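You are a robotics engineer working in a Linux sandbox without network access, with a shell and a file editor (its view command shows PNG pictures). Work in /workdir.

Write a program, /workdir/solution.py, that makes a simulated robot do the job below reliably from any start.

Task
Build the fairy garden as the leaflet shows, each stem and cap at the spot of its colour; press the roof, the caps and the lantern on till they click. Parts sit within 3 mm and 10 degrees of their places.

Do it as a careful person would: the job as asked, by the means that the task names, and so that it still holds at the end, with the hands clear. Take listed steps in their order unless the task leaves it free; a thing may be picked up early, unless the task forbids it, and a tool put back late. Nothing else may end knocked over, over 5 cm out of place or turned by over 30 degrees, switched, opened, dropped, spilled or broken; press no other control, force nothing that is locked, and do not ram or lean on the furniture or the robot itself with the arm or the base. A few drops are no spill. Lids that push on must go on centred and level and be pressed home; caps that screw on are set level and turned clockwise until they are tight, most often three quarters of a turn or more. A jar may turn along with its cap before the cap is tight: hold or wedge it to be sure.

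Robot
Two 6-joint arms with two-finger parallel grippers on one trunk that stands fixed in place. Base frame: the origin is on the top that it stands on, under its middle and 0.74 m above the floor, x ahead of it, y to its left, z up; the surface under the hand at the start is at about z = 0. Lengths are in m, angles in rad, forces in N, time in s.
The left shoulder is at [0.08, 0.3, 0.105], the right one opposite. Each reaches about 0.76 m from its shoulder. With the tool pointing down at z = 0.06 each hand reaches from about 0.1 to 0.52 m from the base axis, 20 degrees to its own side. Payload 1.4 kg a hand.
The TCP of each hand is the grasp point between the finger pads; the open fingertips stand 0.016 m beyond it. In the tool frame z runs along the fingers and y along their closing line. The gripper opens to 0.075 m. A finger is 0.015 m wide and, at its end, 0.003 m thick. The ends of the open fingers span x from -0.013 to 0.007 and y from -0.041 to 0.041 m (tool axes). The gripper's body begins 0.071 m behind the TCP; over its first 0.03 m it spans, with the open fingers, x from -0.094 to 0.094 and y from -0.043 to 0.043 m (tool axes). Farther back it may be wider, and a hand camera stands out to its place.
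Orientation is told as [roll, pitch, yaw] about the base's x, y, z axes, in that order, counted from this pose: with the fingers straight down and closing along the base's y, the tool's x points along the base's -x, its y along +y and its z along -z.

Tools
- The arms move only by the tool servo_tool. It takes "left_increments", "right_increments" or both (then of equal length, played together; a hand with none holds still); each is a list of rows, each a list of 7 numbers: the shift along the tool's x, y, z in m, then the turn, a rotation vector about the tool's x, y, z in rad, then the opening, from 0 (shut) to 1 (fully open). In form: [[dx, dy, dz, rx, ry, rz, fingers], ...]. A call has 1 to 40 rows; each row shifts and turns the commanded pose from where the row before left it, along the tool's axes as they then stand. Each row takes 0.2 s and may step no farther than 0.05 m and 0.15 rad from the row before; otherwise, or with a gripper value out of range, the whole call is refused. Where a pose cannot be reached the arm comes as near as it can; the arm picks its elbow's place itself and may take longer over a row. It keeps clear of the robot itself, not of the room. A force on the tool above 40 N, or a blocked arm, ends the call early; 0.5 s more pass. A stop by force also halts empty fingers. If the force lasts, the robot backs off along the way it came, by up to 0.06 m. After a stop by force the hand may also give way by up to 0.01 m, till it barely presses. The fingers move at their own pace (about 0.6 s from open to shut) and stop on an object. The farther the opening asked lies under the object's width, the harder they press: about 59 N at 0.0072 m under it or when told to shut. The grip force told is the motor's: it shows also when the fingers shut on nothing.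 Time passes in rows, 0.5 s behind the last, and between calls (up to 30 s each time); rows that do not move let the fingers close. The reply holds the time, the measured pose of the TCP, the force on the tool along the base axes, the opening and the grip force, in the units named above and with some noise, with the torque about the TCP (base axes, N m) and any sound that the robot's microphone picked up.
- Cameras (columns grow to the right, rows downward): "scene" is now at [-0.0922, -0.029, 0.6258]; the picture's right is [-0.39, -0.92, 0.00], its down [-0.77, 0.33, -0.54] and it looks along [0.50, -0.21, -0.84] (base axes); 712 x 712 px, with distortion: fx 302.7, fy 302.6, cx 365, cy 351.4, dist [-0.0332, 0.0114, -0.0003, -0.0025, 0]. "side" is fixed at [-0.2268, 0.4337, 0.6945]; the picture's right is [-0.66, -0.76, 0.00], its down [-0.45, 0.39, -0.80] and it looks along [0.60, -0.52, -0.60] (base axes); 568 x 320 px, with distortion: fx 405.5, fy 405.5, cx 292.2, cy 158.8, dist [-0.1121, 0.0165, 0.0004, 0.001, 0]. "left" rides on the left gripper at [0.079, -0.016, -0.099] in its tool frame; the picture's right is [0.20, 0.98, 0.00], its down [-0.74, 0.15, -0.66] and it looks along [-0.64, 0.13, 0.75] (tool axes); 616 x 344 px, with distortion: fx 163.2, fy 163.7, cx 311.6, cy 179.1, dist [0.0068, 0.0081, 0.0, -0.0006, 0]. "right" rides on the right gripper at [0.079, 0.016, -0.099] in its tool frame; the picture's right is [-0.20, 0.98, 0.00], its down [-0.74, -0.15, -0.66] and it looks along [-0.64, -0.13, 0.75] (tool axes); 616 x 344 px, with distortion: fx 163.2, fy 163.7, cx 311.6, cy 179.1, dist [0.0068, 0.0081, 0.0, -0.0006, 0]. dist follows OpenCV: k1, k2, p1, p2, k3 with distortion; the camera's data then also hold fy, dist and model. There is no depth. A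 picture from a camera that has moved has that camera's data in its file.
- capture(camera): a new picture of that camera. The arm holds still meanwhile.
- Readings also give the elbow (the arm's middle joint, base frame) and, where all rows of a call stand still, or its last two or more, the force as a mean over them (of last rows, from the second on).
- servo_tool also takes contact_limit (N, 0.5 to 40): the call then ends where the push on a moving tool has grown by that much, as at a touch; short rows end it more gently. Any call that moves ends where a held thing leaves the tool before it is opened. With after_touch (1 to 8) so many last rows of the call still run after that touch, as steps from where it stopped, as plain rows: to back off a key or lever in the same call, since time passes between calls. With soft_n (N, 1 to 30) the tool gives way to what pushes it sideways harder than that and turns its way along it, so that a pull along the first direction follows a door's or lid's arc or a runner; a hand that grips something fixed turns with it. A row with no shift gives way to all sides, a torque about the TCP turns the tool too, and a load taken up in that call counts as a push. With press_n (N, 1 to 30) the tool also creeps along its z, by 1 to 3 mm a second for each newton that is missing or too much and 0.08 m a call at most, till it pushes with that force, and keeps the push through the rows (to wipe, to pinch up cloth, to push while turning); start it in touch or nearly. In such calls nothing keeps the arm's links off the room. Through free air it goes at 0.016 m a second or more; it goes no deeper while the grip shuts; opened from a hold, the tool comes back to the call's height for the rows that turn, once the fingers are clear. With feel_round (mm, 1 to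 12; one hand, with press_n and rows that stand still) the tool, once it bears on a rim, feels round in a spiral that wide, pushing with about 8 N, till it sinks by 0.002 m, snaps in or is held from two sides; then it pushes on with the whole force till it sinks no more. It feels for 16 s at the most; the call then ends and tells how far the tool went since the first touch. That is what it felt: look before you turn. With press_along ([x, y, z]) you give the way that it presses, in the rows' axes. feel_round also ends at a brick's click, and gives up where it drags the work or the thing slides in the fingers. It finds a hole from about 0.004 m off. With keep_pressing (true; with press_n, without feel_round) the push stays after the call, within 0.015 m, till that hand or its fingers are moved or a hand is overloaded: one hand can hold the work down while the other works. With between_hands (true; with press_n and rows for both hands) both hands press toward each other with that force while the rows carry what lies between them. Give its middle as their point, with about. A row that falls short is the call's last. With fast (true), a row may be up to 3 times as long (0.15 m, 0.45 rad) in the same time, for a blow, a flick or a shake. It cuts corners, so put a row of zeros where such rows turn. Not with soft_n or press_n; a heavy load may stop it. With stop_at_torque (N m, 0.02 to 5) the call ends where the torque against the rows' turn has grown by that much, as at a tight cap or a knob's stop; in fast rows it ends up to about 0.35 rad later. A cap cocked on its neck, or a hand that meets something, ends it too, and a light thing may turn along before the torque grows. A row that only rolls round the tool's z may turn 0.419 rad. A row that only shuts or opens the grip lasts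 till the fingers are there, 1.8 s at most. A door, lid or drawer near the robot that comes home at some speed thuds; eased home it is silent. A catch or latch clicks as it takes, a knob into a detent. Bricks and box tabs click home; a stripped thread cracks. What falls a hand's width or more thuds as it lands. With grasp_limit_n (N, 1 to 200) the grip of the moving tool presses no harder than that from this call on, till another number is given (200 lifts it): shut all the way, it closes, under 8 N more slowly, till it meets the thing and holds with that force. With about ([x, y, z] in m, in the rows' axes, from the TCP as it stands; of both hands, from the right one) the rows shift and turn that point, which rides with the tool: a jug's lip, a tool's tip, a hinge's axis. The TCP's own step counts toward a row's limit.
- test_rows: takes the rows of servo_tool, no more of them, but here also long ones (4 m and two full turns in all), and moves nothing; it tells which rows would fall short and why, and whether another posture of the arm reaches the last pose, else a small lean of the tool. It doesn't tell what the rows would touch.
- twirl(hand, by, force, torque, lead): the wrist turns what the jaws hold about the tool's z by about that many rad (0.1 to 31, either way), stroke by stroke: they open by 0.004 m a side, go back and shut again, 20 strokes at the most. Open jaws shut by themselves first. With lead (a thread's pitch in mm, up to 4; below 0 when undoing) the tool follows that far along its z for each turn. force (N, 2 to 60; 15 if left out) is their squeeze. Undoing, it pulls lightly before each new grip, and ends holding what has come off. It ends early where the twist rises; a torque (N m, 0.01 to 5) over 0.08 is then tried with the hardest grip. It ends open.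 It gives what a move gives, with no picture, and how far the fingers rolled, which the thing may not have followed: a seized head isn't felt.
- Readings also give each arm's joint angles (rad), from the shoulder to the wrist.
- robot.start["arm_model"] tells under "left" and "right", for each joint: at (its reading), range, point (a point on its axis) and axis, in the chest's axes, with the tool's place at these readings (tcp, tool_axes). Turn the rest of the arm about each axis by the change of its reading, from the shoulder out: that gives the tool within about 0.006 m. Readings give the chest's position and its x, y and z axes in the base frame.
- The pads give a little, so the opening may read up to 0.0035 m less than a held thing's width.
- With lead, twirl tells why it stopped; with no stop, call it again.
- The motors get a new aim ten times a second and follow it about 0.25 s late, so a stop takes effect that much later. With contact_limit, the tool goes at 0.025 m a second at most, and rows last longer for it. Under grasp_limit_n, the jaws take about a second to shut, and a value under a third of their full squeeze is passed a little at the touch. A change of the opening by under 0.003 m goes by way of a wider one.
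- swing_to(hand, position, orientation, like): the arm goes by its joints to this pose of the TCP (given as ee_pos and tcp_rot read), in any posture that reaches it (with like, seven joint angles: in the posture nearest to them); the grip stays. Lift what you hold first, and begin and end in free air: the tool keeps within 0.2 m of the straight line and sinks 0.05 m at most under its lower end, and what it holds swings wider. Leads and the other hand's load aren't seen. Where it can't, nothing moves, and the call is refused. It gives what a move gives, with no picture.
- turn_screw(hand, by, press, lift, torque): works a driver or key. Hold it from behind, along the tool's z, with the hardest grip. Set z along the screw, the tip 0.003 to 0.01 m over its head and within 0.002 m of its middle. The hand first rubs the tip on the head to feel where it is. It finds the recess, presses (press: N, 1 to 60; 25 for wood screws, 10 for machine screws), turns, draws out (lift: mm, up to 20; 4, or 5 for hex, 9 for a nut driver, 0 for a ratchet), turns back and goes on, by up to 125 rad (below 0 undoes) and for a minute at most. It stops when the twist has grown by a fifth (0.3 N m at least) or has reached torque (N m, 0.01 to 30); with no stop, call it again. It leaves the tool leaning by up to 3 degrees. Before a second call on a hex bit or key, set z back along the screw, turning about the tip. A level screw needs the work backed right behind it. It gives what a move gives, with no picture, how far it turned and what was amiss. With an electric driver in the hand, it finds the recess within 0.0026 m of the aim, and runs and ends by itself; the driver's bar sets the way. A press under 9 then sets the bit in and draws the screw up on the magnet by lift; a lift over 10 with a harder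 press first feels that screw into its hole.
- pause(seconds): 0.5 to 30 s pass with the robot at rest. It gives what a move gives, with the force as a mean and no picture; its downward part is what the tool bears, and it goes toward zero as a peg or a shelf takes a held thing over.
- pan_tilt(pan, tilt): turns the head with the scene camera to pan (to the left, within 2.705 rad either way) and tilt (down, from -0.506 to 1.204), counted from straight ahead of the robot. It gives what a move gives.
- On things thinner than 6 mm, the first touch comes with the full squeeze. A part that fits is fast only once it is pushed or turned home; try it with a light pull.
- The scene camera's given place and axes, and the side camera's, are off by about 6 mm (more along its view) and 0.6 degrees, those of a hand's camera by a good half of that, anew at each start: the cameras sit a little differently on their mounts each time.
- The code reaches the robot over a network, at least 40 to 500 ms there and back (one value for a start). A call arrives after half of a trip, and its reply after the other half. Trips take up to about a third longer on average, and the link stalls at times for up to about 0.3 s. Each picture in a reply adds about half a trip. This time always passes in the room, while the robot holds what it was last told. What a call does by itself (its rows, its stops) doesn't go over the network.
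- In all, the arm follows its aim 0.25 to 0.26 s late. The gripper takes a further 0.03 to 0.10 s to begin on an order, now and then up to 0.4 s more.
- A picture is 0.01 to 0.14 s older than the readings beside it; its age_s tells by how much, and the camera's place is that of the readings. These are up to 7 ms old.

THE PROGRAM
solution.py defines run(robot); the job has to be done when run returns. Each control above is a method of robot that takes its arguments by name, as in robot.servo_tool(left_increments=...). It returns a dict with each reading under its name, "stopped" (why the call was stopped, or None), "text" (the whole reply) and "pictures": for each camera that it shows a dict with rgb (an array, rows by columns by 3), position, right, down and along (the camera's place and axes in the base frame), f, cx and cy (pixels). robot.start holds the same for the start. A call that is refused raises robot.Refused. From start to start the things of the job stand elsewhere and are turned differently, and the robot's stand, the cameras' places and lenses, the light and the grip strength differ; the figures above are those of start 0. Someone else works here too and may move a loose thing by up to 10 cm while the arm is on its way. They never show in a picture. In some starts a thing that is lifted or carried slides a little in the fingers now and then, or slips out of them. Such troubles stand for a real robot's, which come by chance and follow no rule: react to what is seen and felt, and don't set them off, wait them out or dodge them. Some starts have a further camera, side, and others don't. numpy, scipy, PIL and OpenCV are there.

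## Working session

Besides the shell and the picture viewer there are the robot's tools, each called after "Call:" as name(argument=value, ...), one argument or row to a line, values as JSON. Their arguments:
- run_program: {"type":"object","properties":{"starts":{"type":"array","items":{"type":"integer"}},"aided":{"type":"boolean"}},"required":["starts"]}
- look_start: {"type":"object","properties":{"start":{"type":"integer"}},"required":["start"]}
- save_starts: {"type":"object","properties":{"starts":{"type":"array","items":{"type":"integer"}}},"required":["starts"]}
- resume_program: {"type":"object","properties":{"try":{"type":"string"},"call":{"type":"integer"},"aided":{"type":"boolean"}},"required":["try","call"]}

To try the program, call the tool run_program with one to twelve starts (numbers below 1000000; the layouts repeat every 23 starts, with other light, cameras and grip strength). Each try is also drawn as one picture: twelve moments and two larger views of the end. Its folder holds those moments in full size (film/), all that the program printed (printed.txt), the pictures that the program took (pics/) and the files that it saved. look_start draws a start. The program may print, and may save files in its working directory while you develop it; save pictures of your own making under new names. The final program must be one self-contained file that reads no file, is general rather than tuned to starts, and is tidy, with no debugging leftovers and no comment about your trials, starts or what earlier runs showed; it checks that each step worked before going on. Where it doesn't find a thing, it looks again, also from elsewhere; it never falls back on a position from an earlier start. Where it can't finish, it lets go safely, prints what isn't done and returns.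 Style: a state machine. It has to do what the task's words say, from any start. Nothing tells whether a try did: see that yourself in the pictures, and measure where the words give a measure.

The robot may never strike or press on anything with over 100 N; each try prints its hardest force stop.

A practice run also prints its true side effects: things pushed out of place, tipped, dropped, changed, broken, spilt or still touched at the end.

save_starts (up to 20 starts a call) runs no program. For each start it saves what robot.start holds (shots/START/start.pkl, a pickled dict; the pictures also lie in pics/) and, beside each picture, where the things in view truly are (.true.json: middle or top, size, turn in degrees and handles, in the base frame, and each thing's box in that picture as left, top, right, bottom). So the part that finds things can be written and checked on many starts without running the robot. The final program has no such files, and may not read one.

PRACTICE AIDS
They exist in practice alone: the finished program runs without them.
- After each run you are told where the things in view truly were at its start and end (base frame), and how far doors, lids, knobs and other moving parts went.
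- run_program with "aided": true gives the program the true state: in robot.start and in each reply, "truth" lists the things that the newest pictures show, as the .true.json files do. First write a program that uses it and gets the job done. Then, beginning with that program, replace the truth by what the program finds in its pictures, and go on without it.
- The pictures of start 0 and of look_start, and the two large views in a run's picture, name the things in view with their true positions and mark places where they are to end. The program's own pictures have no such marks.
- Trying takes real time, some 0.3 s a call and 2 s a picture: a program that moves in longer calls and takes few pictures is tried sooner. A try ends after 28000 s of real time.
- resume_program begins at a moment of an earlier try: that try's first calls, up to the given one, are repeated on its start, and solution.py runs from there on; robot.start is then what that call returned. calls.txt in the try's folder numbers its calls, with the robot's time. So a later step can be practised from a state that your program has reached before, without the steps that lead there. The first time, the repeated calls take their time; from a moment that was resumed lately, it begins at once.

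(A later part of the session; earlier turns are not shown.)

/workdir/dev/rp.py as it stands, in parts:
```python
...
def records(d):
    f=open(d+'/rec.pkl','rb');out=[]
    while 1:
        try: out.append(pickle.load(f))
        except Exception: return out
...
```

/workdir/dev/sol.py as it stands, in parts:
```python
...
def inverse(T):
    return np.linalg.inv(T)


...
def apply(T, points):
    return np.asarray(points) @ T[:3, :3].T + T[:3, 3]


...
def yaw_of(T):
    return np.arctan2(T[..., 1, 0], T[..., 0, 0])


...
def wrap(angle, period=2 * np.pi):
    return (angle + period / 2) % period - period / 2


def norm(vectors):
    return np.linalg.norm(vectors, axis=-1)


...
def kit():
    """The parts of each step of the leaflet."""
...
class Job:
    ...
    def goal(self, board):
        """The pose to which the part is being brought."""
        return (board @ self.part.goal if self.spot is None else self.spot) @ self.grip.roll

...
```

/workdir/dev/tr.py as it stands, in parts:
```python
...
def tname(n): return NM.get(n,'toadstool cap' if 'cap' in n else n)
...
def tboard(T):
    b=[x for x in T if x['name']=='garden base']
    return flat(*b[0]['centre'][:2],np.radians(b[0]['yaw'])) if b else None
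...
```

Call:
run_program(
  starts=[201,208,210,211,212,213,215,216,221,224,225,229],
  aided=true,
)

```text
start 201: the program ran to its end; ended at 1306 s after 858 calls; force stops 0; side effects: none; picture: runs/029_start201/film.png
truly, at the start (base frame, m): garden base middle [0.305, -0.383, 0.015], turned -96.0 degrees; electric tea light middle [0.225, -0.154, 0.017], turned -125.0 degrees; lower storey middle [0.298, -0.18, 0.023], turned -77.0 degrees; upper storey middle [0.375, -0.164, 0.019], turned -88.0 degrees; chimney pot middle [0.449, -0.229, 0.01], turned -122.0 degrees; cottage door middle [0.226, -0.071, 0.025], turned -88.0 degrees; picket fence middle [0.266, -0.069, 0.021], turned -88.0 degrees; picket fence middle [0.306, -0.068, 0.021], turned -88.0 degrees; picket fence middle [0.346, -0.066, 0.021], turned -88.0 degrees; tall stem middle [0.249, -0.568, 0.03], turned -62.0 degrees; medium stem middle [0.466, -0.527, 0.023], turned -79.0 degrees; short stem middle [0.407, -0.686, 0.016], turned -82.0 degrees; lamp post middle [0.398, -0.616, 0.033], turned -101.0 degrees; tree stump middle [0.474, -0.724, 0.01], turned -63.0 degrees; little bridge middle [0.173, -0.587, 0.016], turned -71.0 degrees; cottage roof middle [0.479, -0.104, 0.032], turned -97.0 degrees
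truly, at the end (base frame, m): garden base middle [0.362, -0.383, 0.015], turned -96.0 degrees; electric tea light middle [0.406, -0.311, 0.037], turned -160.0 degrees; lower storey middle [0.406, -0.312, 0.043], turned -98.0 degrees; upper storey middle [0.406, -0.312, 0.078], turned -95.0 degrees; chimney pot middle [0.406, -0.312, 0.156], turned -83.0 degrees; cottage door middle [0.371, -0.308, 0.033], turned -96.0 degrees; picket fence middle [0.281, -0.436, 0.029], turned 83.0 degrees; picket fence middle [0.293, -0.329, 0.029], turned -97.0 degrees; picket fence middle [0.299, -0.273, 0.029], turned -96.0 degrees; tall stem middle [0.412, -0.44, 0.05], turned -24.0 degrees; medium stem middle [0.401, -0.5, 0.043], turned -85.0 degrees; short stem middle [0.344, -0.489, 0.036], turned -72.0 degrees; lamp post middle [0.345, -0.262, 0.053], turned -80.0 degrees; tree stump middle [0.289, -0.489, 0.03], turned -54.0 degrees; little bridge middle [0.329, -0.391, 0.029], turned -96.0 degrees; cottage roof middle [0.406, -0.312, 0.122], turned -118.0 degrees
upper storey: stopped in row 11 (right hand): the held thing left the tool; the commanded pose is now the measured one
the garden is built
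cpu 35 calls 859

start 208: the program ran to its end; ended at 1084 s after 703 calls; force stops 0; side effects: none; picture: runs/029_start208/film.png
truly, at the start (base frame, m): garden base middle [0.259, -0.284, 0.015], turned -91.0 degrees; electric tea light middle [0.182, -0.09, 0.017], turned -99.0 degrees; lower storey middle [0.28, -0.095, 0.023], turned -92.0 degrees; upper storey middle [0.361, -0.091, 0.019], turned -115.0 degrees; chimney pot middle [0.45, -0.098, 0.01], turned -93.0 degrees; cottage door middle [0.232, -0.001, 0.025], turned -81.0 degrees; picket fence middle [0.272, 0.005, 0.021], turned -81.0 degrees; picket fence middle [0.311, 0.011, 0.021], turned -81.0 degrees; picket fence middle [0.351, 0.017, 0.021], turned -81.0 degrees; tall stem middle [0.37, -0.489, 0.03], turned -127.0 degrees; medium stem middle [0.403, -0.535, 0.023], turned -95.0 degrees; short stem middle [0.362, -0.637, 0.016], turned -128.0 degrees; lamp post middle [0.423, -0.384, 0.033], turned -59.0 degrees; tree stump middle [0.497, -0.555, 0.01], turned -98.0 degrees; little bridge middle [0.109, -0.478, 0.016], turned -95.0 degrees; cottage roof middle [0.431, 0.023, 0.032], turned -96.0 degrees
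truly, at the end (base frame, m): garden base middle [0.259, -0.284, 0.015], turned -91.0 degrees; electric tea light middle [0.297, -0.21, 0.037], turned -130.0 degrees; lower storey middle [0.298, -0.21, 0.043], turned -90.0 degrees; upper storey middle [0.297, -0.21, 0.078], turned -88.0 degrees; chimney pot middle [0.297, -0.21, 0.156], turned -105.0 degrees; cottage door middle [0.263, -0.209, 0.033], turned -91.0 degrees; picket fence middle [0.186, -0.236, 0.029], turned -91.0 degrees; picket fence middle [0.187, -0.18, 0.029], turned -92.0 degrees; picket fence middle [0.183, -0.343, 0.029], turned 89.0 degrees; tall stem middle [0.314, -0.337, 0.05], turned -100.0 degrees; medium stem middle [0.308, -0.397, 0.043], turned -87.0 degrees; short stem middle [0.25, -0.391, 0.036], turned -85.0 degrees; lamp post middle [0.232, -0.165, 0.053], turned 61.0 degrees; tree stump middle [0.196, -0.396, 0.03], turned -131.0 degrees; little bridge middle [0.227, -0.295, 0.029], turned -92.0 degrees; cottage roof middle [0.297, -0.21, 0.122], turned -121.0 degrees
lantern: not gripped
the garden is built
cpu 28 calls 704

start 210: the program ran to its end; ended at 1290 s after 822 calls; force stops 0; side effects: none; picture: runs/029_start210/film.png
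truly, at the start (base frame, m): garden base middle [0.307, -0.083, 0.015], turned -83.0 degrees; electric tea light middle [0.138, -0.017, 0.017], turned -118.0 degrees; lower storey middle [0.275, 0.122, 0.023], turned -88.0 degrees; upper storey middle [0.348, 0.14, 0.019], turned -91.0 degrees; chimney pot middle [0.474, 0.13, 0.01], turned -90.0 degrees; cottage door middle [0.161, 0.206, 0.025], turned -91.0 degrees; picket fence middle [0.201, 0.206, 0.021], turned -91.0 degrees; picket fence middle [0.241, 0.205, 0.021], turned -91.0 degrees; picket fence middle [0.281, 0.204, 0.021], turned -91.0 degrees; tall stem middle [0.463, -0.198, 0.03], turned -64.0 degrees; medium stem middle [0.315, -0.386, 0.023], turned -117.0 degrees; short stem middle [0.367, -0.431, 0.016], turned -81.0 degrees; lamp post middle [0.363, -0.347, 0.033], turned -126.0 degrees; tree stump middle [0.441, -0.422, 0.01], turned -64.0 degrees; little bridge middle [0.144, -0.355, 0.016], turned -115.0 degrees; cottage roof middle [0.545, 0.181, 0.032], turned -85.0 degrees
truly, at the end (base frame, m): garden base middle [0.307, -0.083, 0.015], turned -83.0 degrees; electric tea light middle [0.333, -0.005, 0.037], turned -67.0 degrees; lower storey middle [0.334, -0.004, 0.043], turned -83.0 degrees; upper storey middle [0.333, -0.004, 0.078], turned -82.0 degrees; chimney pot middle [0.333, -0.004, 0.156], turned -125.0 degrees; cottage door middle [0.3, -0.009, 0.033], turned -83.0 degrees; picket fence middle [0.221, 0.008, 0.029], turned -83.0 degrees; picket fence middle [0.228, -0.047, 0.029], turned -82.0 degrees; picket fence middle [0.241, -0.154, 0.029], turned 98.0 degrees; tall stem middle [0.369, -0.128, 0.05], turned -57.0 degrees; medium stem middle [0.373, -0.188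, 0.043], turned -95.0 degrees; short stem middle [0.315, -0.191, 0.036], turned -31.0 degrees; lamp post middle [0.263, 0.03, 0.053], turned 1.0 degrees; tree stump middle [0.262, -0.204, 0.03], turned -56.0 degrees; little bridge middle [0.277, -0.099, 0.029], turned 97.0 degrees; cottage roof middle [0.333, -0.004, 0.122], turned -124.0 degrees
the garden is built
cpu 30 calls 823

start 211: the program ran to its end; ended at 1087 s after 644 calls; force stops 0; side effects: none; picture: runs/029_start211/film.png
truly, at the start (base frame, m): garden base middle [0.347, -0.288, 0.015], turned -91.0 degrees; electric tea light middle [0.101, -0.147, 0.017], turned -118.0 degrees; lower storey middle [0.31, -0.101, 0.023], turned -89.0 degrees; upper storey middle [0.4, -0.097, 0.019], turned -79.0 degrees; chimney pot middle [0.457, -0.077, 0.01], turned -92.0 degrees; cottage door middle [0.205, 0.01, 0.025], turned -94.0 degrees; picket fence middle [0.244, 0.007, 0.021], turned -94.0 degrees; picket fence middle [0.284, 0.004, 0.021], turned -94.0 degrees; picket fence middle [0.324, 0.001, 0.021], turned -94.0 degrees; tall stem middle [0.265, -0.485, 0.03], turned -53.0 degrees; medium stem middle [0.362, -0.527, 0.023], turned -108.0 degrees; short stem middle [0.315, -0.577, 0.016], turned -114.0 degrees; lamp post middle [0.448, -0.492, 0.033], turned -107.0 degrees; tree stump middle [0.572, -0.584, 0.01], turned -122.0 degrees; little bridge middle [0.172, -0.522, 0.016], turned -77.0 degrees; cottage roof middle [0.436, 0.023, 0.032], turned -79.0 degrees
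truly, at the end (base frame, m): garden base middle [0.347, -0.288, 0.015], turned -91.0 degrees; electric tea light middle [0.385, -0.213, 0.037], turned -148.0 degrees; lower storey middle [0.384, -0.213, 0.043], turned -89.0 degrees; upper storey middle [0.384, -0.213, 0.078], turned -90.0 degrees; chimney pot middle [0.384, -0.213, 0.156], turned -108.0 degrees; cottage door middle [0.349, -0.213, 0.033], turned -91.0 degrees; picket fence middle [0.274, -0.185, 0.029], turned -91.0 degrees; picket fence middle [0.274, -0.241, 0.029], turned -92.0 degrees; picket fence middle [0.272, -0.348, 0.029], turned 89.0 degrees; tall stem middle [0.402, -0.341, 0.05], turned -9.0 degrees; medium stem middle [0.397, -0.4, 0.043], turned -93.0 degrees; short stem middle [0.339, -0.396, 0.036], turned -86.0 degrees; lamp post middle [0.319, -0.169, 0.053], turned 102.0 degrees; tree stump middle [0.285, -0.401, 0.03], turned -107.0 degrees; little bridge middle [0.315, -0.3, 0.029], turned 89.0 degrees; cottage roof middle [0.384, -0.213, 0.122], turned -110.0 degrees
the garden is built
cpu 28 calls 645

start 212: the program ran to its end; ended at 913 s after 613 calls; force stops 0; side effects: none; picture: runs/029_start212/film.png
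truly, at the start (base frame, m): garden base middle [0.346, -0.195, 0.015], turned -79.0 degrees; electric tea light middle [0.181, -0.082, 0.017], turned -85.0 degrees; lower storey middle [0.31, 0.056, 0.023], turned -91.0 degrees; upper storey middle [0.397, 0.025, 0.019], turned -99.0 degrees; chimney pot middle [0.405, 0.089, 0.01], turned -72.0 degrees; cottage door middle [0.131, 0.114, 0.025], turned -90.0 degrees; picket fence middle [0.171, 0.114, 0.021], turned -90.0 degrees; picket fence middle [0.211, 0.114, 0.021], turned -90.0 degrees; picket fence middle [0.251, 0.114, 0.021], turned -90.0 degrees; tall stem middle [0.386, -0.388, 0.03], turned -116.0 degrees; medium stem middle [0.343, -0.455, 0.023], turned -123.0 degrees; short stem middle [0.356, -0.509, 0.016], turned -88.0 degrees; lamp post middle [0.45, -0.411, 0.033], turned -98.0 degrees; tree stump middle [0.429, -0.505, 0.01], turned -63.0 degrees; little bridge middle [0.17, -0.401, 0.016], turned -77.0 degrees; cottage roof middle [0.542, 0.088, 0.032], turned -72.0 degrees
truly, at the end (base frame, m): garden base middle [0.346, -0.195, 0.015], turned -79.0 degrees; electric tea light middle [0.367, -0.115, 0.037], turned -120.0 degrees; lower storey middle [0.368, -0.115, 0.043], turned -79.0 degrees; upper storey middle [0.368, -0.114, 0.078], turned -79.0 degrees; chimney pot middle [0.368, -0.114, 0.156], turned -89.0 degrees; cottage door middle [0.334, -0.12, 0.033], turned -79.0 degrees; picket fence middle [0.254, -0.108, 0.029], turned -80.0 degrees; picket fence middle [0.265, -0.163, 0.029], turned -79.0 degrees; picket fence middle [0.285, -0.269, 0.029], turned 101.0 degrees; tall stem middle [0.411, -0.236, 0.05], turned -93.0 degrees; medium stem middle [0.418, -0.295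, 0.043], turned -98.0 degrees; short stem middle [0.361, -0.302, 0.036], turned -108.0 degrees; lamp post middle [0.295, -0.085, 0.053], turned -13.0 degrees; tree stump middle [0.309, -0.318, 0.03], turned -39.0 degrees; little bridge middle [0.317, -0.213, 0.029], turned -80.0 degrees; cottage roof middle [0.368, -0.114, 0.122], turned -91.0 degrees
the garden is built
cpu 27 calls 614

start 213: the program ran to its end; ended at 1336 s after 841 calls; force stops 0; side effects: none; picture: runs/029_start213/film.png
truly, at the start (base frame, m): garden base middle [0.288, -0.086, 0.015], turned -89.0 degrees; electric tea light middle [0.215, 0.094, 0.017], turned -98.0 degrees; lower storey middle [0.29, 0.115, 0.023], turned -56.0 degrees; upper storey middle [0.384, 0.108, 0.019], turned -109.0 degrees; chimney pot middle [0.43, 0.039, 0.01], turned -116.0 degrees; cottage door middle [0.196, 0.212, 0.025], turned -87.0 degrees; picket fence middle [0.236, 0.214, 0.021], turned -87.0 degrees; picket fence middle [0.276, 0.216, 0.021], turned -87.0 degrees; picket fence middle [0.316, 0.218, 0.021], turned -87.0 degrees; tall stem middle [0.433, -0.208, 0.03], turned -92.0 degrees; medium stem middle [0.401, -0.32, 0.023], turned -60.0 degrees; short stem middle [0.414, -0.453, 0.016], turned -95.0 degrees; lamp post middle [0.393, -0.271, 0.033], turned -64.0 degrees; tree stump middle [0.489, -0.432, 0.01], turned -54.0 degrees; little bridge middle [0.165, -0.355, 0.016], turned -65.0 degrees; cottage roof middle [0.442, 0.224, 0.032], turned -99.0 degrees
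truly, at the end (base frame, m): garden base middle [0.288, -0.086, 0.015], turned -89.0 degrees; electric tea light middle [0.322, -0.011, 0.037], turned -67.0 degrees; lower storey middle [0.323, -0.011, 0.043], turned -90.0 degrees; upper storey middle [0.322, -0.011, 0.078], turned -89.0 degrees; chimney pot middle [0.322, -0.011, 0.156], turned -178.0 degrees; cottage door middle [0.288, -0.011, 0.033], turned -89.0 degrees; picket fence middle [0.212, 0.015, 0.029], turned -89.0 degrees; picket fence middle [0.214, -0.042, 0.029], turned -89.0 degrees; picket fence middle [0.215, -0.149, 0.029], turned 91.0 degrees; tall stem middle [0.345, -0.137, 0.05], turned -75.0 degrees; medium stem middle [0.342, -0.198, 0.043], turned -43.0 degrees; short stem middle [0.284, -0.195, 0.036], turned 14.0 degrees; lamp post middle [0.256, 0.031, 0.053], turned 45.0 degrees; tree stump middle [0.23, -0.202, 0.03], turned 67.0 degrees; little bridge middle [0.256, -0.099, 0.029], turned 91.0 degrees; cottage roof middle [0.322, -0.011, 0.122], turned -142.0 degrees
chimney pot: not gripped
chimney pot: the garden base is out of sight
stump: stopped in row 7 (right hand): the held thing left the tool; the commanded pose is now the measured one
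the garden is built
cpu 42 calls 842

start 215: the program ran to its end; ended at 1014 s after 626 calls; force stops 0; side effects: none; picture: runs/029_start215/film.png
truly, at the start (base frame, m): garden base middle [0.296, -0.247, 0.015], turned -84.0 degrees; electric tea light middle [0.08, -0.105, 0.017], turned -69.0 degrees; lower storey middle [0.239, -0.039, 0.023], turned -82.0 degrees; upper storey middle [0.316, 0.002, 0.019], turned -102.0 degrees; chimney pot middle [0.431, -0.028, 0.01], turned -110.0 degrees; cottage door middle [0.135, 0.047, 0.025], turned -90.0 degrees; picket fence middle [0.175, 0.047, 0.021], turned -90.0 degrees; picket fence middle [0.215, 0.047, 0.021], turned -90.0 degrees; picket fence middle [0.255, 0.047, 0.021], turned -90.0 degrees; tall stem middle [0.351, -0.432, 0.03], turned -68.0 degrees; medium stem middle [0.288, -0.438, 0.023], turned -79.0 degrees; short stem middle [0.327, -0.533, 0.016], turned -66.0 degrees; lamp post middle [0.409, -0.45, 0.033], turned -86.0 degrees; tree stump middle [0.413, -0.562, 0.01], turned -113.0 degrees; little bridge middle [0.066, -0.452, 0.016], turned -86.0 degrees; cottage roof middle [0.415, 0.057, 0.032], turned -76.0 degrees
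truly, at the end (base frame, m): garden base middle [0.296, -0.247, 0.015], turned -84.0 degrees; electric tea light middle [0.324, -0.169, 0.037], turned -123.0 degrees; lower storey middle [0.324, -0.169, 0.043], turned -83.0 degrees; upper storey middle [0.324, -0.169, 0.078], turned -83.0 degrees; chimney pot middle [0.324, -0.169, 0.156], turned -120.0 degrees; cottage door middle [0.29, -0.172, 0.033], turned -83.0 degrees; picket fence middle [0.218, -0.21, 0.029], turned -84.0 degrees; picket fence middle [0.229, -0.317, 0.029], turned 96.0 degrees; picket fence middle [0.212, -0.153, 0.029], turned -83.0 degrees; tall stem middle [0.357, -0.293, 0.05], turned -46.0 degrees; medium stem middle [0.36, -0.353, 0.043], turned -73.0 degrees; short stem middle [0.302, -0.355, 0.036], turned -60.0 degrees; lamp post middle [0.254, -0.133, 0.053], turned -36.0 degrees; tree stump middle [0.249, -0.367, 0.03], turned -138.0 degrees; little bridge middle [0.266, -0.263, 0.029], turned -84.0 degrees; cottage roof middle [0.324, -0.169, 0.122], turned -101.0 degrees
the garden is built
cpu 28 calls 627

start 216: the program ran to its end; ended at 1092 s after 686 calls; force stops 0; side effects: none; picture: runs/029_start216/film.png
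truly, at the start (base frame, m): garden base middle [0.335, -0.39, 0.015], turned -90.0 degrees; electric tea light middle [0.141, -0.323, 0.017], turned -67.0 degrees; lower storey middle [0.297, -0.179, 0.023], turned -70.0 degrees; upper storey middle [0.38, -0.175, 0.019], turned -89.0 degrees; chimney pot middle [0.463, -0.183, 0.01], turned -86.0 degrees; cottage door middle [0.127, -0.092, 0.025], turned -84.0 degrees; picket fence middle [0.167, -0.088, 0.021], turned -84.0 degrees; picket fence middle [0.207, -0.084, 0.021], turned -84.0 degrees; picket fence middle [0.247, -0.079, 0.021], turned -84.0 degrees; tall stem middle [0.364, -0.588, 0.03], turned -82.0 degrees; medium stem middle [0.336, -0.689, 0.023], turned -104.0 degrees; short stem middle [0.257, -0.667, 0.016], turned -112.0 degrees; lamp post middle [0.439, -0.569, 0.033], turned -74.0 degrees; tree stump middle [0.528, -0.691, 0.01], turned -76.0 degrees; little bridge middle [0.129, -0.528, 0.016], turned -85.0 degrees; cottage roof middle [0.39, -0.072, 0.032], turned -92.0 degrees
truly, at the end (base frame, m): garden base middle [0.335, -0.39, 0.015], turned -90.0 degrees; electric tea light middle [0.372, -0.316, 0.037], turned 83.0 degrees; lower storey middle [0.372, -0.315, 0.043], turned -92.0 degrees; upper storey middle [0.371, -0.316, 0.078], turned -88.0 degrees; chimney pot middle [0.371, -0.316, 0.156], turned -86.0 degrees; cottage door middle [0.337, -0.316, 0.033], turned -90.0 degrees; picket fence middle [0.261, -0.288, 0.029], turned 90.0 degrees; picket fence middle [0.261, -0.344, 0.029], turned 90.0 degrees; picket fence middle [0.261, -0.452, 0.029], turned 90.0 degrees; tall stem middle [0.392, -0.442, 0.05], turned -68.0 degrees; medium stem middle [0.387, -0.502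, 0.043], turned -70.0 degrees; short stem middle [0.329, -0.498, 0.036], turned -97.0 degrees; lamp post middle [0.305, -0.273, 0.053], turned -41.0 degrees; tree stump middle [0.275, -0.504, 0.03], turned -79.0 degrees; little bridge middle [0.303, -0.403, 0.029], turned -90.0 degrees; cottage roof middle [0.371, -0.316, 0.122], turned -122.0 degrees
upper storey: not gripped
the garden is built
cpu 31 calls 687

start 221: the program ran to its end; ended at 1336 s after 778 calls; force stops 0; side effects: none; picture: runs/029_start221/film.png
truly, at the start (base frame, m): garden base middle [0.342, -0.19, 0.015], turned -77.0 degrees; electric tea light middle [0.161, 0.025, 0.017], turned -126.0 degrees; lower storey middle [0.279, 0.032, 0.023], turned -104.0 degrees; upper storey middle [0.388, 0.017, 0.019], turned -106.0 degrees; chimney pot middle [0.467, 0.002, 0.01], turned -77.0 degrees; cottage door middle [0.224, 0.124, 0.025], turned -93.0 degrees; picket fence middle [0.264, 0.122, 0.021], turned -93.0 degrees; picket fence middle [0.304, 0.12, 0.021], turned -93.0 degrees; picket fence middle [0.344, 0.118, 0.021], turned -93.0 degrees; tall stem middle [0.348, -0.384, 0.03], turned -104.0 degrees; medium stem middle [0.393, -0.448, 0.023], turned -102.0 degrees; short stem middle [0.321, -0.506, 0.016], turned -83.0 degrees; lamp post middle [0.493, -0.377, 0.033], turned -111.0 degrees; tree stump middle [0.581, -0.474, 0.01], turned -123.0 degrees; little bridge middle [0.132, -0.362, 0.016], turned -61.0 degrees; cottage roof middle [0.425, 0.111, 0.032], turned -90.0 degrees
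truly, at the end (base frame, m): garden base middle [0.342, -0.19, 0.015], turned -77.0 degrees; electric tea light middle [0.36, -0.109, 0.037], turned -159.0 degrees; lower storey middle [0.36, -0.109, 0.043], turned -77.0 degrees; upper storey middle [0.36, -0.109, 0.078], turned -77.0 degrees; chimney pot middle [0.36, -0.109, 0.156], turned -66.0 degrees; cottage door middle [0.326, -0.116, 0.033], turned -77.0 degrees; picket fence middle [0.247, -0.107, 0.029], turned -78.0 degrees; picket fence middle [0.259, -0.162, 0.029], turned -77.0 degrees; picket fence middle [0.283, -0.267, 0.029], turned 103.0 degrees; tall stem middle [0.408, -0.229, 0.05], turned -77.0 degrees; medium stem middle [0.417, -0.288, 0.043], turned -75.0 degrees; short stem middle [0.359, -0.297, 0.036], turned -55.0 degrees; lamp post middle [0.287, -0.082, 0.053], turned -98.0 degrees; tree stump middle [0.308, -0.315, 0.03], turned -111.0 degrees; little bridge middle [0.313, -0.209, 0.029], turned -77.0 degrees; cottage roof middle [0.36, -0.109, 0.122], turned -106.0 degrees
the garden is built
cpu 29 calls 779

start 224: the program ran to its end; ended at 1348 s after 677 calls; force stops 0; side effects: none; picture: runs/029_start224/film.png
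truly, at the start (base frame, m): garden base middle [0.305, -0.383, 0.015], turned -96.0 degrees; electric tea light middle [0.225, -0.154, 0.017], turned -125.0 degrees; lower storey middle [0.298, -0.18, 0.023], turned -77.0 degrees; upper storey middle [0.375, -0.164, 0.019], turned -88.0 degrees; chimney pot middle [0.449, -0.229, 0.01], turned -122.0 degrees; cottage door middle [0.226, -0.071, 0.025], turned -88.0 degrees; picket fence middle [0.266, -0.069, 0.021], turned -88.0 degrees; picket fence middle [0.306, -0.068, 0.021], turned -88.0 degrees; picket fence middle [0.346, -0.066, 0.021], turned -88.0 degrees; tall stem middle [0.249, -0.568, 0.03], turned -62.0 degrees; medium stem middle [0.466, -0.527, 0.023], turned -79.0 degrees; short stem middle [0.407, -0.686, 0.016], turned -82.0 degrees; lamp post middle [0.398, -0.616, 0.033], turned -101.0 degrees; tree stump middle [0.474, -0.724, 0.01], turned -63.0 degrees; little bridge middle [0.173, -0.587, 0.016], turned -71.0 degrees; cottage roof middle [0.479, -0.104, 0.032], turned -97.0 degrees
truly, at the end (base frame, m): garden base middle [0.305, -0.383, 0.015], turned -96.0 degrees; electric tea light middle [0.35, -0.313, 0.037], turned -164.0 degrees; lower storey middle [0.35, -0.313, 0.043], turned -93.0 degrees; upper storey middle [0.35, -0.313, 0.078], turned -96.0 degrees; chimney pot middle [0.35, -0.313, 0.156], turned -111.0 degrees; cottage door middle [0.312, -0.308, 0.032], turned -96.0 degrees; picket fence middle [0.225, -0.437, 0.029], turned 84.0 degrees; picket fence middle [0.242, -0.274, 0.029], turned -96.0 degrees; picket fence middle [0.236, -0.329, 0.029], turned -96.0 degrees; tall stem middle [0.355, -0.441, 0.05], turned -38.0 degrees; medium stem middle [0.345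, -0.5, 0.043], turned -68.0 degrees; short stem middle [0.288, -0.49, 0.036], turned -71.0 degrees; lamp post middle [0.288, -0.263, 0.053], turned -78.0 degrees; tree stump middle [0.233, -0.49, 0.03], turned -69.0 degrees; little bridge middle [0.272, -0.392, 0.029], turned -96.0 degrees; cottage roof middle [0.35, -0.313, 0.122], turned -133.0 degrees
the garden is built
cpu 27 calls 678

start 225: the program ran to its end; ended at 1123 s after 664 calls; force stops 0; side effects: none; picture: runs/029_start225/film.png
truly, at the start (base frame, m): garden base middle [0.331, -0.382, 0.015], turned -85.0 degrees; electric tea light middle [0.182, -0.181, 0.017], turned -125.0 degrees; lower storey middle [0.298, -0.187, 0.023], turned -89.0 degrees; upper storey middle [0.375, -0.141, 0.019], turned -88.0 degrees; chimney pot middle [0.458, -0.235, 0.01], turned -80.0 degrees; cottage door middle [0.17, -0.097, 0.025], turned -92.0 degrees; picket fence middle [0.21, -0.099, 0.021], turned -92.0 degrees; picket fence middle [0.25, -0.1, 0.021], turned -92.0 degrees; picket fence middle [0.29, -0.101, 0.021], turned -92.0 degrees; tall stem middle [0.378, -0.575, 0.03], turned -61.0 degrees; medium stem middle [0.35, -0.661, 0.023], turned -66.0 degrees; short stem middle [0.345, -0.709, 0.016], turned -100.0 degrees; lamp post middle [0.426, -0.562, 0.033], turned -104.0 degrees; tree stump middle [0.525, -0.734, 0.01], turned -110.0 degrees; little bridge middle [0.185, -0.639, 0.016], turned -90.0 degrees; cottage roof middle [0.533, -0.083, 0.032], turned -80.0 degrees
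truly, at the end (base frame, m): garden base middle [0.331, -0.382, 0.015], turned -85.0 degrees; electric tea light middle [0.359, -0.304, 0.037], turned -148.0 degrees; lower storey middle [0.36, -0.304, 0.043], turned -85.0 degrees; upper storey middle [0.36, -0.304, 0.078], turned -86.0 degrees; chimney pot middle [0.36, -0.304, 0.156], turned -74.0 degrees; cottage door middle [0.325, -0.307, 0.033], turned -85.0 degrees; picket fence middle [0.247, -0.288, 0.029], turned -85.0 degrees; picket fence middle [0.252, -0.342, 0.029], turned 95.0 degrees; picket fence middle [0.263, -0.45, 0.029], turned 95.0 degrees; tall stem middle [0.391, -0.429, 0.05], turned -40.0 degrees; medium stem middle [0.392, -0.488, 0.043], turned -45.0 degrees; short stem middle [0.334, -0.49, 0.036], turned -80.0 degrees; lamp post middle [0.29, -0.267, 0.053], turned -66.0 degrees; tree stump middle [0.281, -0.501, 0.03], turned -35.0 degrees; little bridge middle [0.3, -0.397, 0.029], turned 95.0 degrees; cottage roof middle [0.36, -0.304, 0.122], turned -103.0 degrees
the garden is built
cpu 30 calls 665

start 229: the program ran to its end; ended at 1016 s after 675 calls; force stops 0; side effects: none; picture: runs/029_start229/film.png
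truly, at the start (base frame, m): garden base middle [0.271, -0.294, 0.015], turned -96.0 degrees; electric tea light middle [0.123, -0.134, 0.017], turned -98.0 degrees; lower storey middle [0.301, -0.078, 0.023], turned -81.0 degrees; upper storey middle [0.39, -0.09, 0.019], turned -82.0 degrees; chimney pot middle [0.433, -0.173, 0.01], turned -73.0 degrees; cottage door middle [0.226, 0.008, 0.025], turned -80.0 degrees; picket fence middle [0.265, 0.015, 0.021], turned -80.0 degrees; picket fence middle [0.305, 0.022, 0.021], turned -80.0 degrees; picket fence middle [0.344, 0.029, 0.021], turned -80.0 degrees; tall stem middle [0.372, -0.496, 0.03], turned -111.0 degrees; medium stem middle [0.384, -0.57, 0.023], turned -73.0 degrees; short stem middle [0.508, -0.557, 0.016], turned -83.0 degrees; lamp post middle [0.429, -0.455, 0.033], turned -59.0 degrees; tree stump middle [0.563, -0.532, 0.01], turned -100.0 degrees; little bridge middle [0.157, -0.563, 0.016], turned -110.0 degrees; cottage roof middle [0.493, 0.02, 0.032], turned -105.0 degrees
truly, at the end (base frame, m): garden base middle [0.271, -0.294, 0.015], turned -96.0 degrees; electric tea light middle [0.314, -0.223, 0.037], turned -135.0 degrees; lower storey middle [0.315, -0.223, 0.043], turned -95.0 degrees; upper storey middle [0.315, -0.223, 0.078], turned -94.0 degrees; chimney pot middle [0.315, -0.224, 0.156], turned -52.0 degrees; cottage door middle [0.28, -0.219, 0.033], turned -96.0 degrees; picket fence middle [0.208, -0.185, 0.029], turned -96.0 degrees; picket fence middle [0.19, -0.347, 0.029], turned 84.0 degrees; picket fence middle [0.201, -0.241, 0.029], turned -96.0 degrees; tall stem middle [0.321, -0.351, 0.05], turned -100.0 degrees; medium stem middle [0.31, -0.411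, 0.043], turned -52.0 degrees; short stem middle [0.253, -0.4, 0.036], turned -36.0 degrees; lamp post middle [0.253, -0.173, 0.053], turned 112.0 degrees; tree stump middle [0.199, -0.401, 0.03], turned -169.0 degrees; little bridge middle [0.237, -0.303, 0.029], turned 83.0 degrees; cottage roof middle [0.315, -0.223, 0.122], turned -125.0 degrees
short stem: not gripped
the garden is built
cpu 27 calls 676
```

```bash
cd /workdir; cd dev && export OMP_NUM_THREADS=1 OPENBLAS_NUM_THREADS=1 && cat > fin.py <<'E'
from tr import *
P=sum(kit(),[])
def final(d):
    B=None;out={}
    for n,nm,kw,r in records(d):
        if nm not in('capture','start'): continue
        T=r.get('truth') or [];b=tboard(T)
        if b is None: continue
        for x in T:
            c=apply(inverse(b),x['centre'])
            for i,p in enumerate(P):
                if tname(p.name)==x['name'] and norm(c[:2]-p.goal[:2,3])<.012 and abs(x['foot_top_z'][0]-p.goal[2,3])<.02:
                    out.setdefault(i,[]).append((n,((c[:2]-p.goal[:2,3])*1000).round(1),x['tilt'],round(np.degrees(wrap(np.radians(x['yaw'])-yaw_of(b),np.radians(p.period or 1e-3)))),x['foot_top_z'][0]))
    return out
if __name__=='__main__':
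  for b in sys.argv[1:]:
    for d in sorted(glob.glob(f'../runs/{b}_*')):
        o=final(d);print(d[8:],'door',o[0][-1][1][1],o[0][-1][2],[(P[i].name,*v[-1][1:4]) for i,v in o.items() if i and (norm(v[-1][1])>2.2 or v[-1][2]>2 or abs(v[-1][3])>4 and P[i].name!='lantern')])
E
python3 fin.py 022 023 024 029
```

```text
022_start162 door 0.2 0 []
022_start163 door -0.6 0 []
022_start164 door 0.6 0 []
022_start165 door 0.2 0 []
022_start166 door 1.0 0 []
022_start167 door 0.8 0 []
022_start168 door -0.4 0 []
022_start169 door 0.3 0 []
022_start170 door 0.5 0 []
022_start171 door -0.4 0 []
022_start172 door -0.7 0 []
022_start173 door -0.1 0 []
023_start174 door -1.1 0 []
023_start175 door -0.4 0 []
023_start176 door -0.8 0 []
023_start177 door -0.9 0 []
023_start178 door 0.7 0 []
023_start179 door -3.0 10 []
023_start180 door -0.2 0 []
023_start181 door -1.1 0 []
023_start182 door 0.6 0 []
023_start183 door -0.4 0 []
023_start184 door -0.0 0 []
023_start185 door 0.2 0 []
024_start186 door -2.3 10 []
024_start187 door -0.4 0 []
024_start188 door -2.8 10 []
024_start189 door 1.0 0 []
024_start190 door -0.2 0 [('fence', array([-0.3, -1.2]), 10, 0)]
024_start191 door -0.4 0 []
024_start192 door 0.4 0 []
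024_start193 door -2.5 10 []
024_start194 door -0.1 0 []
024_start195 door -0.7 0 []
024_start196 door -0.2 0 []
024_start197 door -1.1 0 []
029_start201 door -0.4 0 []
029_start208 door 1.2 0 []
029_start210 door 0.6 0 []
029_start211 door -0.8 0 []
029_start212 door 1.0 0 []
029_start213 door -0.2 0 []
029_start215 door 0.4 0 []
029_start216 door 0.5 0 []
029_start221 door -0.4 0 []
029_start224 door -2.4 10 []
029_start225 door -0.9 0 []
029_start229 door -0.4 0 []
```

```bash
cd /workdir/dev && export OMP_NUM_THREADS=1 OPENBLAS_NUM_THREADS=1 && cat > t86.py <<'E'
from fin import *
for d in sorted(sum([glob.glob(f'../runs/{b}_*') for b in ('018','019','021','022','023','024','029')],[])):
    o=final(d);L=log(d);S=[e for e in L if e['tag']=='state']
    for i in (0,16,17,18):
        if i not in o: continue
        ver=[e['call'] for e in L if e['tag']=='verify' and e['name']==P[i].name and e['call']>o[i][0][0]]
        if not ver: continue
        v=[x for x in o[i] if x[0]>=ver[0]];prev=[x for x in o[i] if x[0]<ver[0]][-1]
        if max([x[2] for x in v],default=0)>3:
            out=f'{d[8:]} {P[i].name} before release tilt {prev[2]} {prev[1]};';last=None
            for x in v:
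                if last is None or abs(x[2]-last[2])>2:
                    s=[e for e in S if e['call']<x[0]][-1];out+=f" {last and last[0]}-{x[0]} {s['name']}/{s['state']} {x[1]} t{x[2]};"
                last=x
            print(out)
E
python3 t86.py; grep -n -A14 "def door_shape\|def lower_storey_shape\|def fence_shape" ../src/36_kit.py
```

```text
019_start144 door before release tilt 1 [1.  0.8]; None-92 door/verify [ 1.  -1.2] t7;
019_start149 fence before release tilt 3 [ 0.1 -0.4]; None-606 fence/verify [-0.1  1.6] t10;
021_start161 door before release tilt 2 [-0.3  0.2]; None-67 door/verify [-0.3  0.2] t0; 875-888 fence/approach [-0.6  3.3] t10;
021_start161 fence before release tilt 2 [-0.4  0. ]; None-764 fence/verify [-0.4  0. ] t0; 771-782 fence/seek [ 0.2 -2.1] t10;
023_start179 door before release tilt 2 [ 0.8 -0. ]; None-85 door/verify [ 0.7 -2. ] t6;
024_start186 door before release tilt 2 [-0.   0.7]; None-73 door/verify [-0.2 -2.3] t8;
024_start188 door before release tilt 1 [-0.1  1.2]; None-72 door/verify [-0.  -1.8] t8;
024_start190 fence before release tilt 3 [0.7 0.8]; None-660 fence/verify [-0.3 -1.2] t10;
024_start193 door before release tilt 0 [-0.   0.5]; None-102 door/verify [-0.  -1.5] t8;
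029_start224 door before release tilt 2 [0.3 1.7]; None-70 door/verify [ 0.6 -1.3] t8;
21:def door_shape():
22-    across, up = circle(20)[10::-1].T * 11.9
23-    return Shape(slab(across, 0, 27 + up, -2.3, 2.3, "teal"), boss([(1.9, 0, None), (0, 0.6, "brass")], 2.3, 21, 0))
24-
25-
26-def tea_light_shape():
27-    return Shape(lathe(painted("white", (0, 0), (16, 0), (17, 1), (17, 15), (16, 16), (2, 16))
28-                       + painted("flame", (3.7, 22.5), (2, 29), (0, 33))))
29-
30-
31:def lower_storey_shape():
32-    wall = lathe(painted("cream", (22.1, 0), (25.5, 0), (27.8, 8), (27.6, 20), (27.3, 28), (25.8, 46), (22.1, 46))
33-                 + painted("cream inside", (22.1, 28), (22.1, 20), (22.1, 0)), 32)
34-    middles = np.array([corners.mean(0) for corners, _ in wall])
35-    doorway = (middles[:, 1] < 0) & (np.hypot(middles[:, 0], np.maximum(middles[:, 2] - 17, 0)) < 9.5)
36-    return Shape([face for face, gap in zip(wall, doorway) if not gap], windows(26.8, 28, -70, 70))
37-
38-
39-def upper_storey_shape():
40-    return Shape(lathe(painted("pink", (17, 0), (20, 0), (21.4, 1.4)) + painted("pink collar", (21.4, 7))
41-                       + painted("pink", (25.7, 7), (23.8, 22), (23.3, 37), (17, 37))
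42-                       + painted("pink inside", (17, 0)), 32), windows(23.4, 24, 0, 120, 240))
43-
44-
45-def roof_shape():
--
98:def fence_shape():
99-    faces = []
100-    for x in np.arange(-2, 3) * 9.45:
101-        faces += slab([x - 2.8, x, x + 2.8], 0, [28.3, 31.2, 28.3], -2.3, 2.3, "white")
102-    for x in np.arange(-2, 2) * 9.45:
103-        faces += slab([x + 2.8, x + 6.65], 0, 8, -2.3, 2.3, "white") + slab([x + 2.8, x + 6.65], 19, 22, -1, 1, "white")
104-    return Shape(faces)
105-
106-
107-def rack_shape():
108-    block = slab(np.linspace(-73, 73, 13), 0, 13, -34, 34, "rack")
109-    slots = [face for x, half in ((-60, 12.6), (-20, 22.6), (20, 22.6), (60, 22.6))
110-             for face in slab([x - 3, x + 3], 13, 13.1, -half, half, "slot")]
111-    return Shape(*([(apply(flat(0, 0, np.pi / 2), corners), paint) for corners, paint in faces] for faces in (block, slots)))
```

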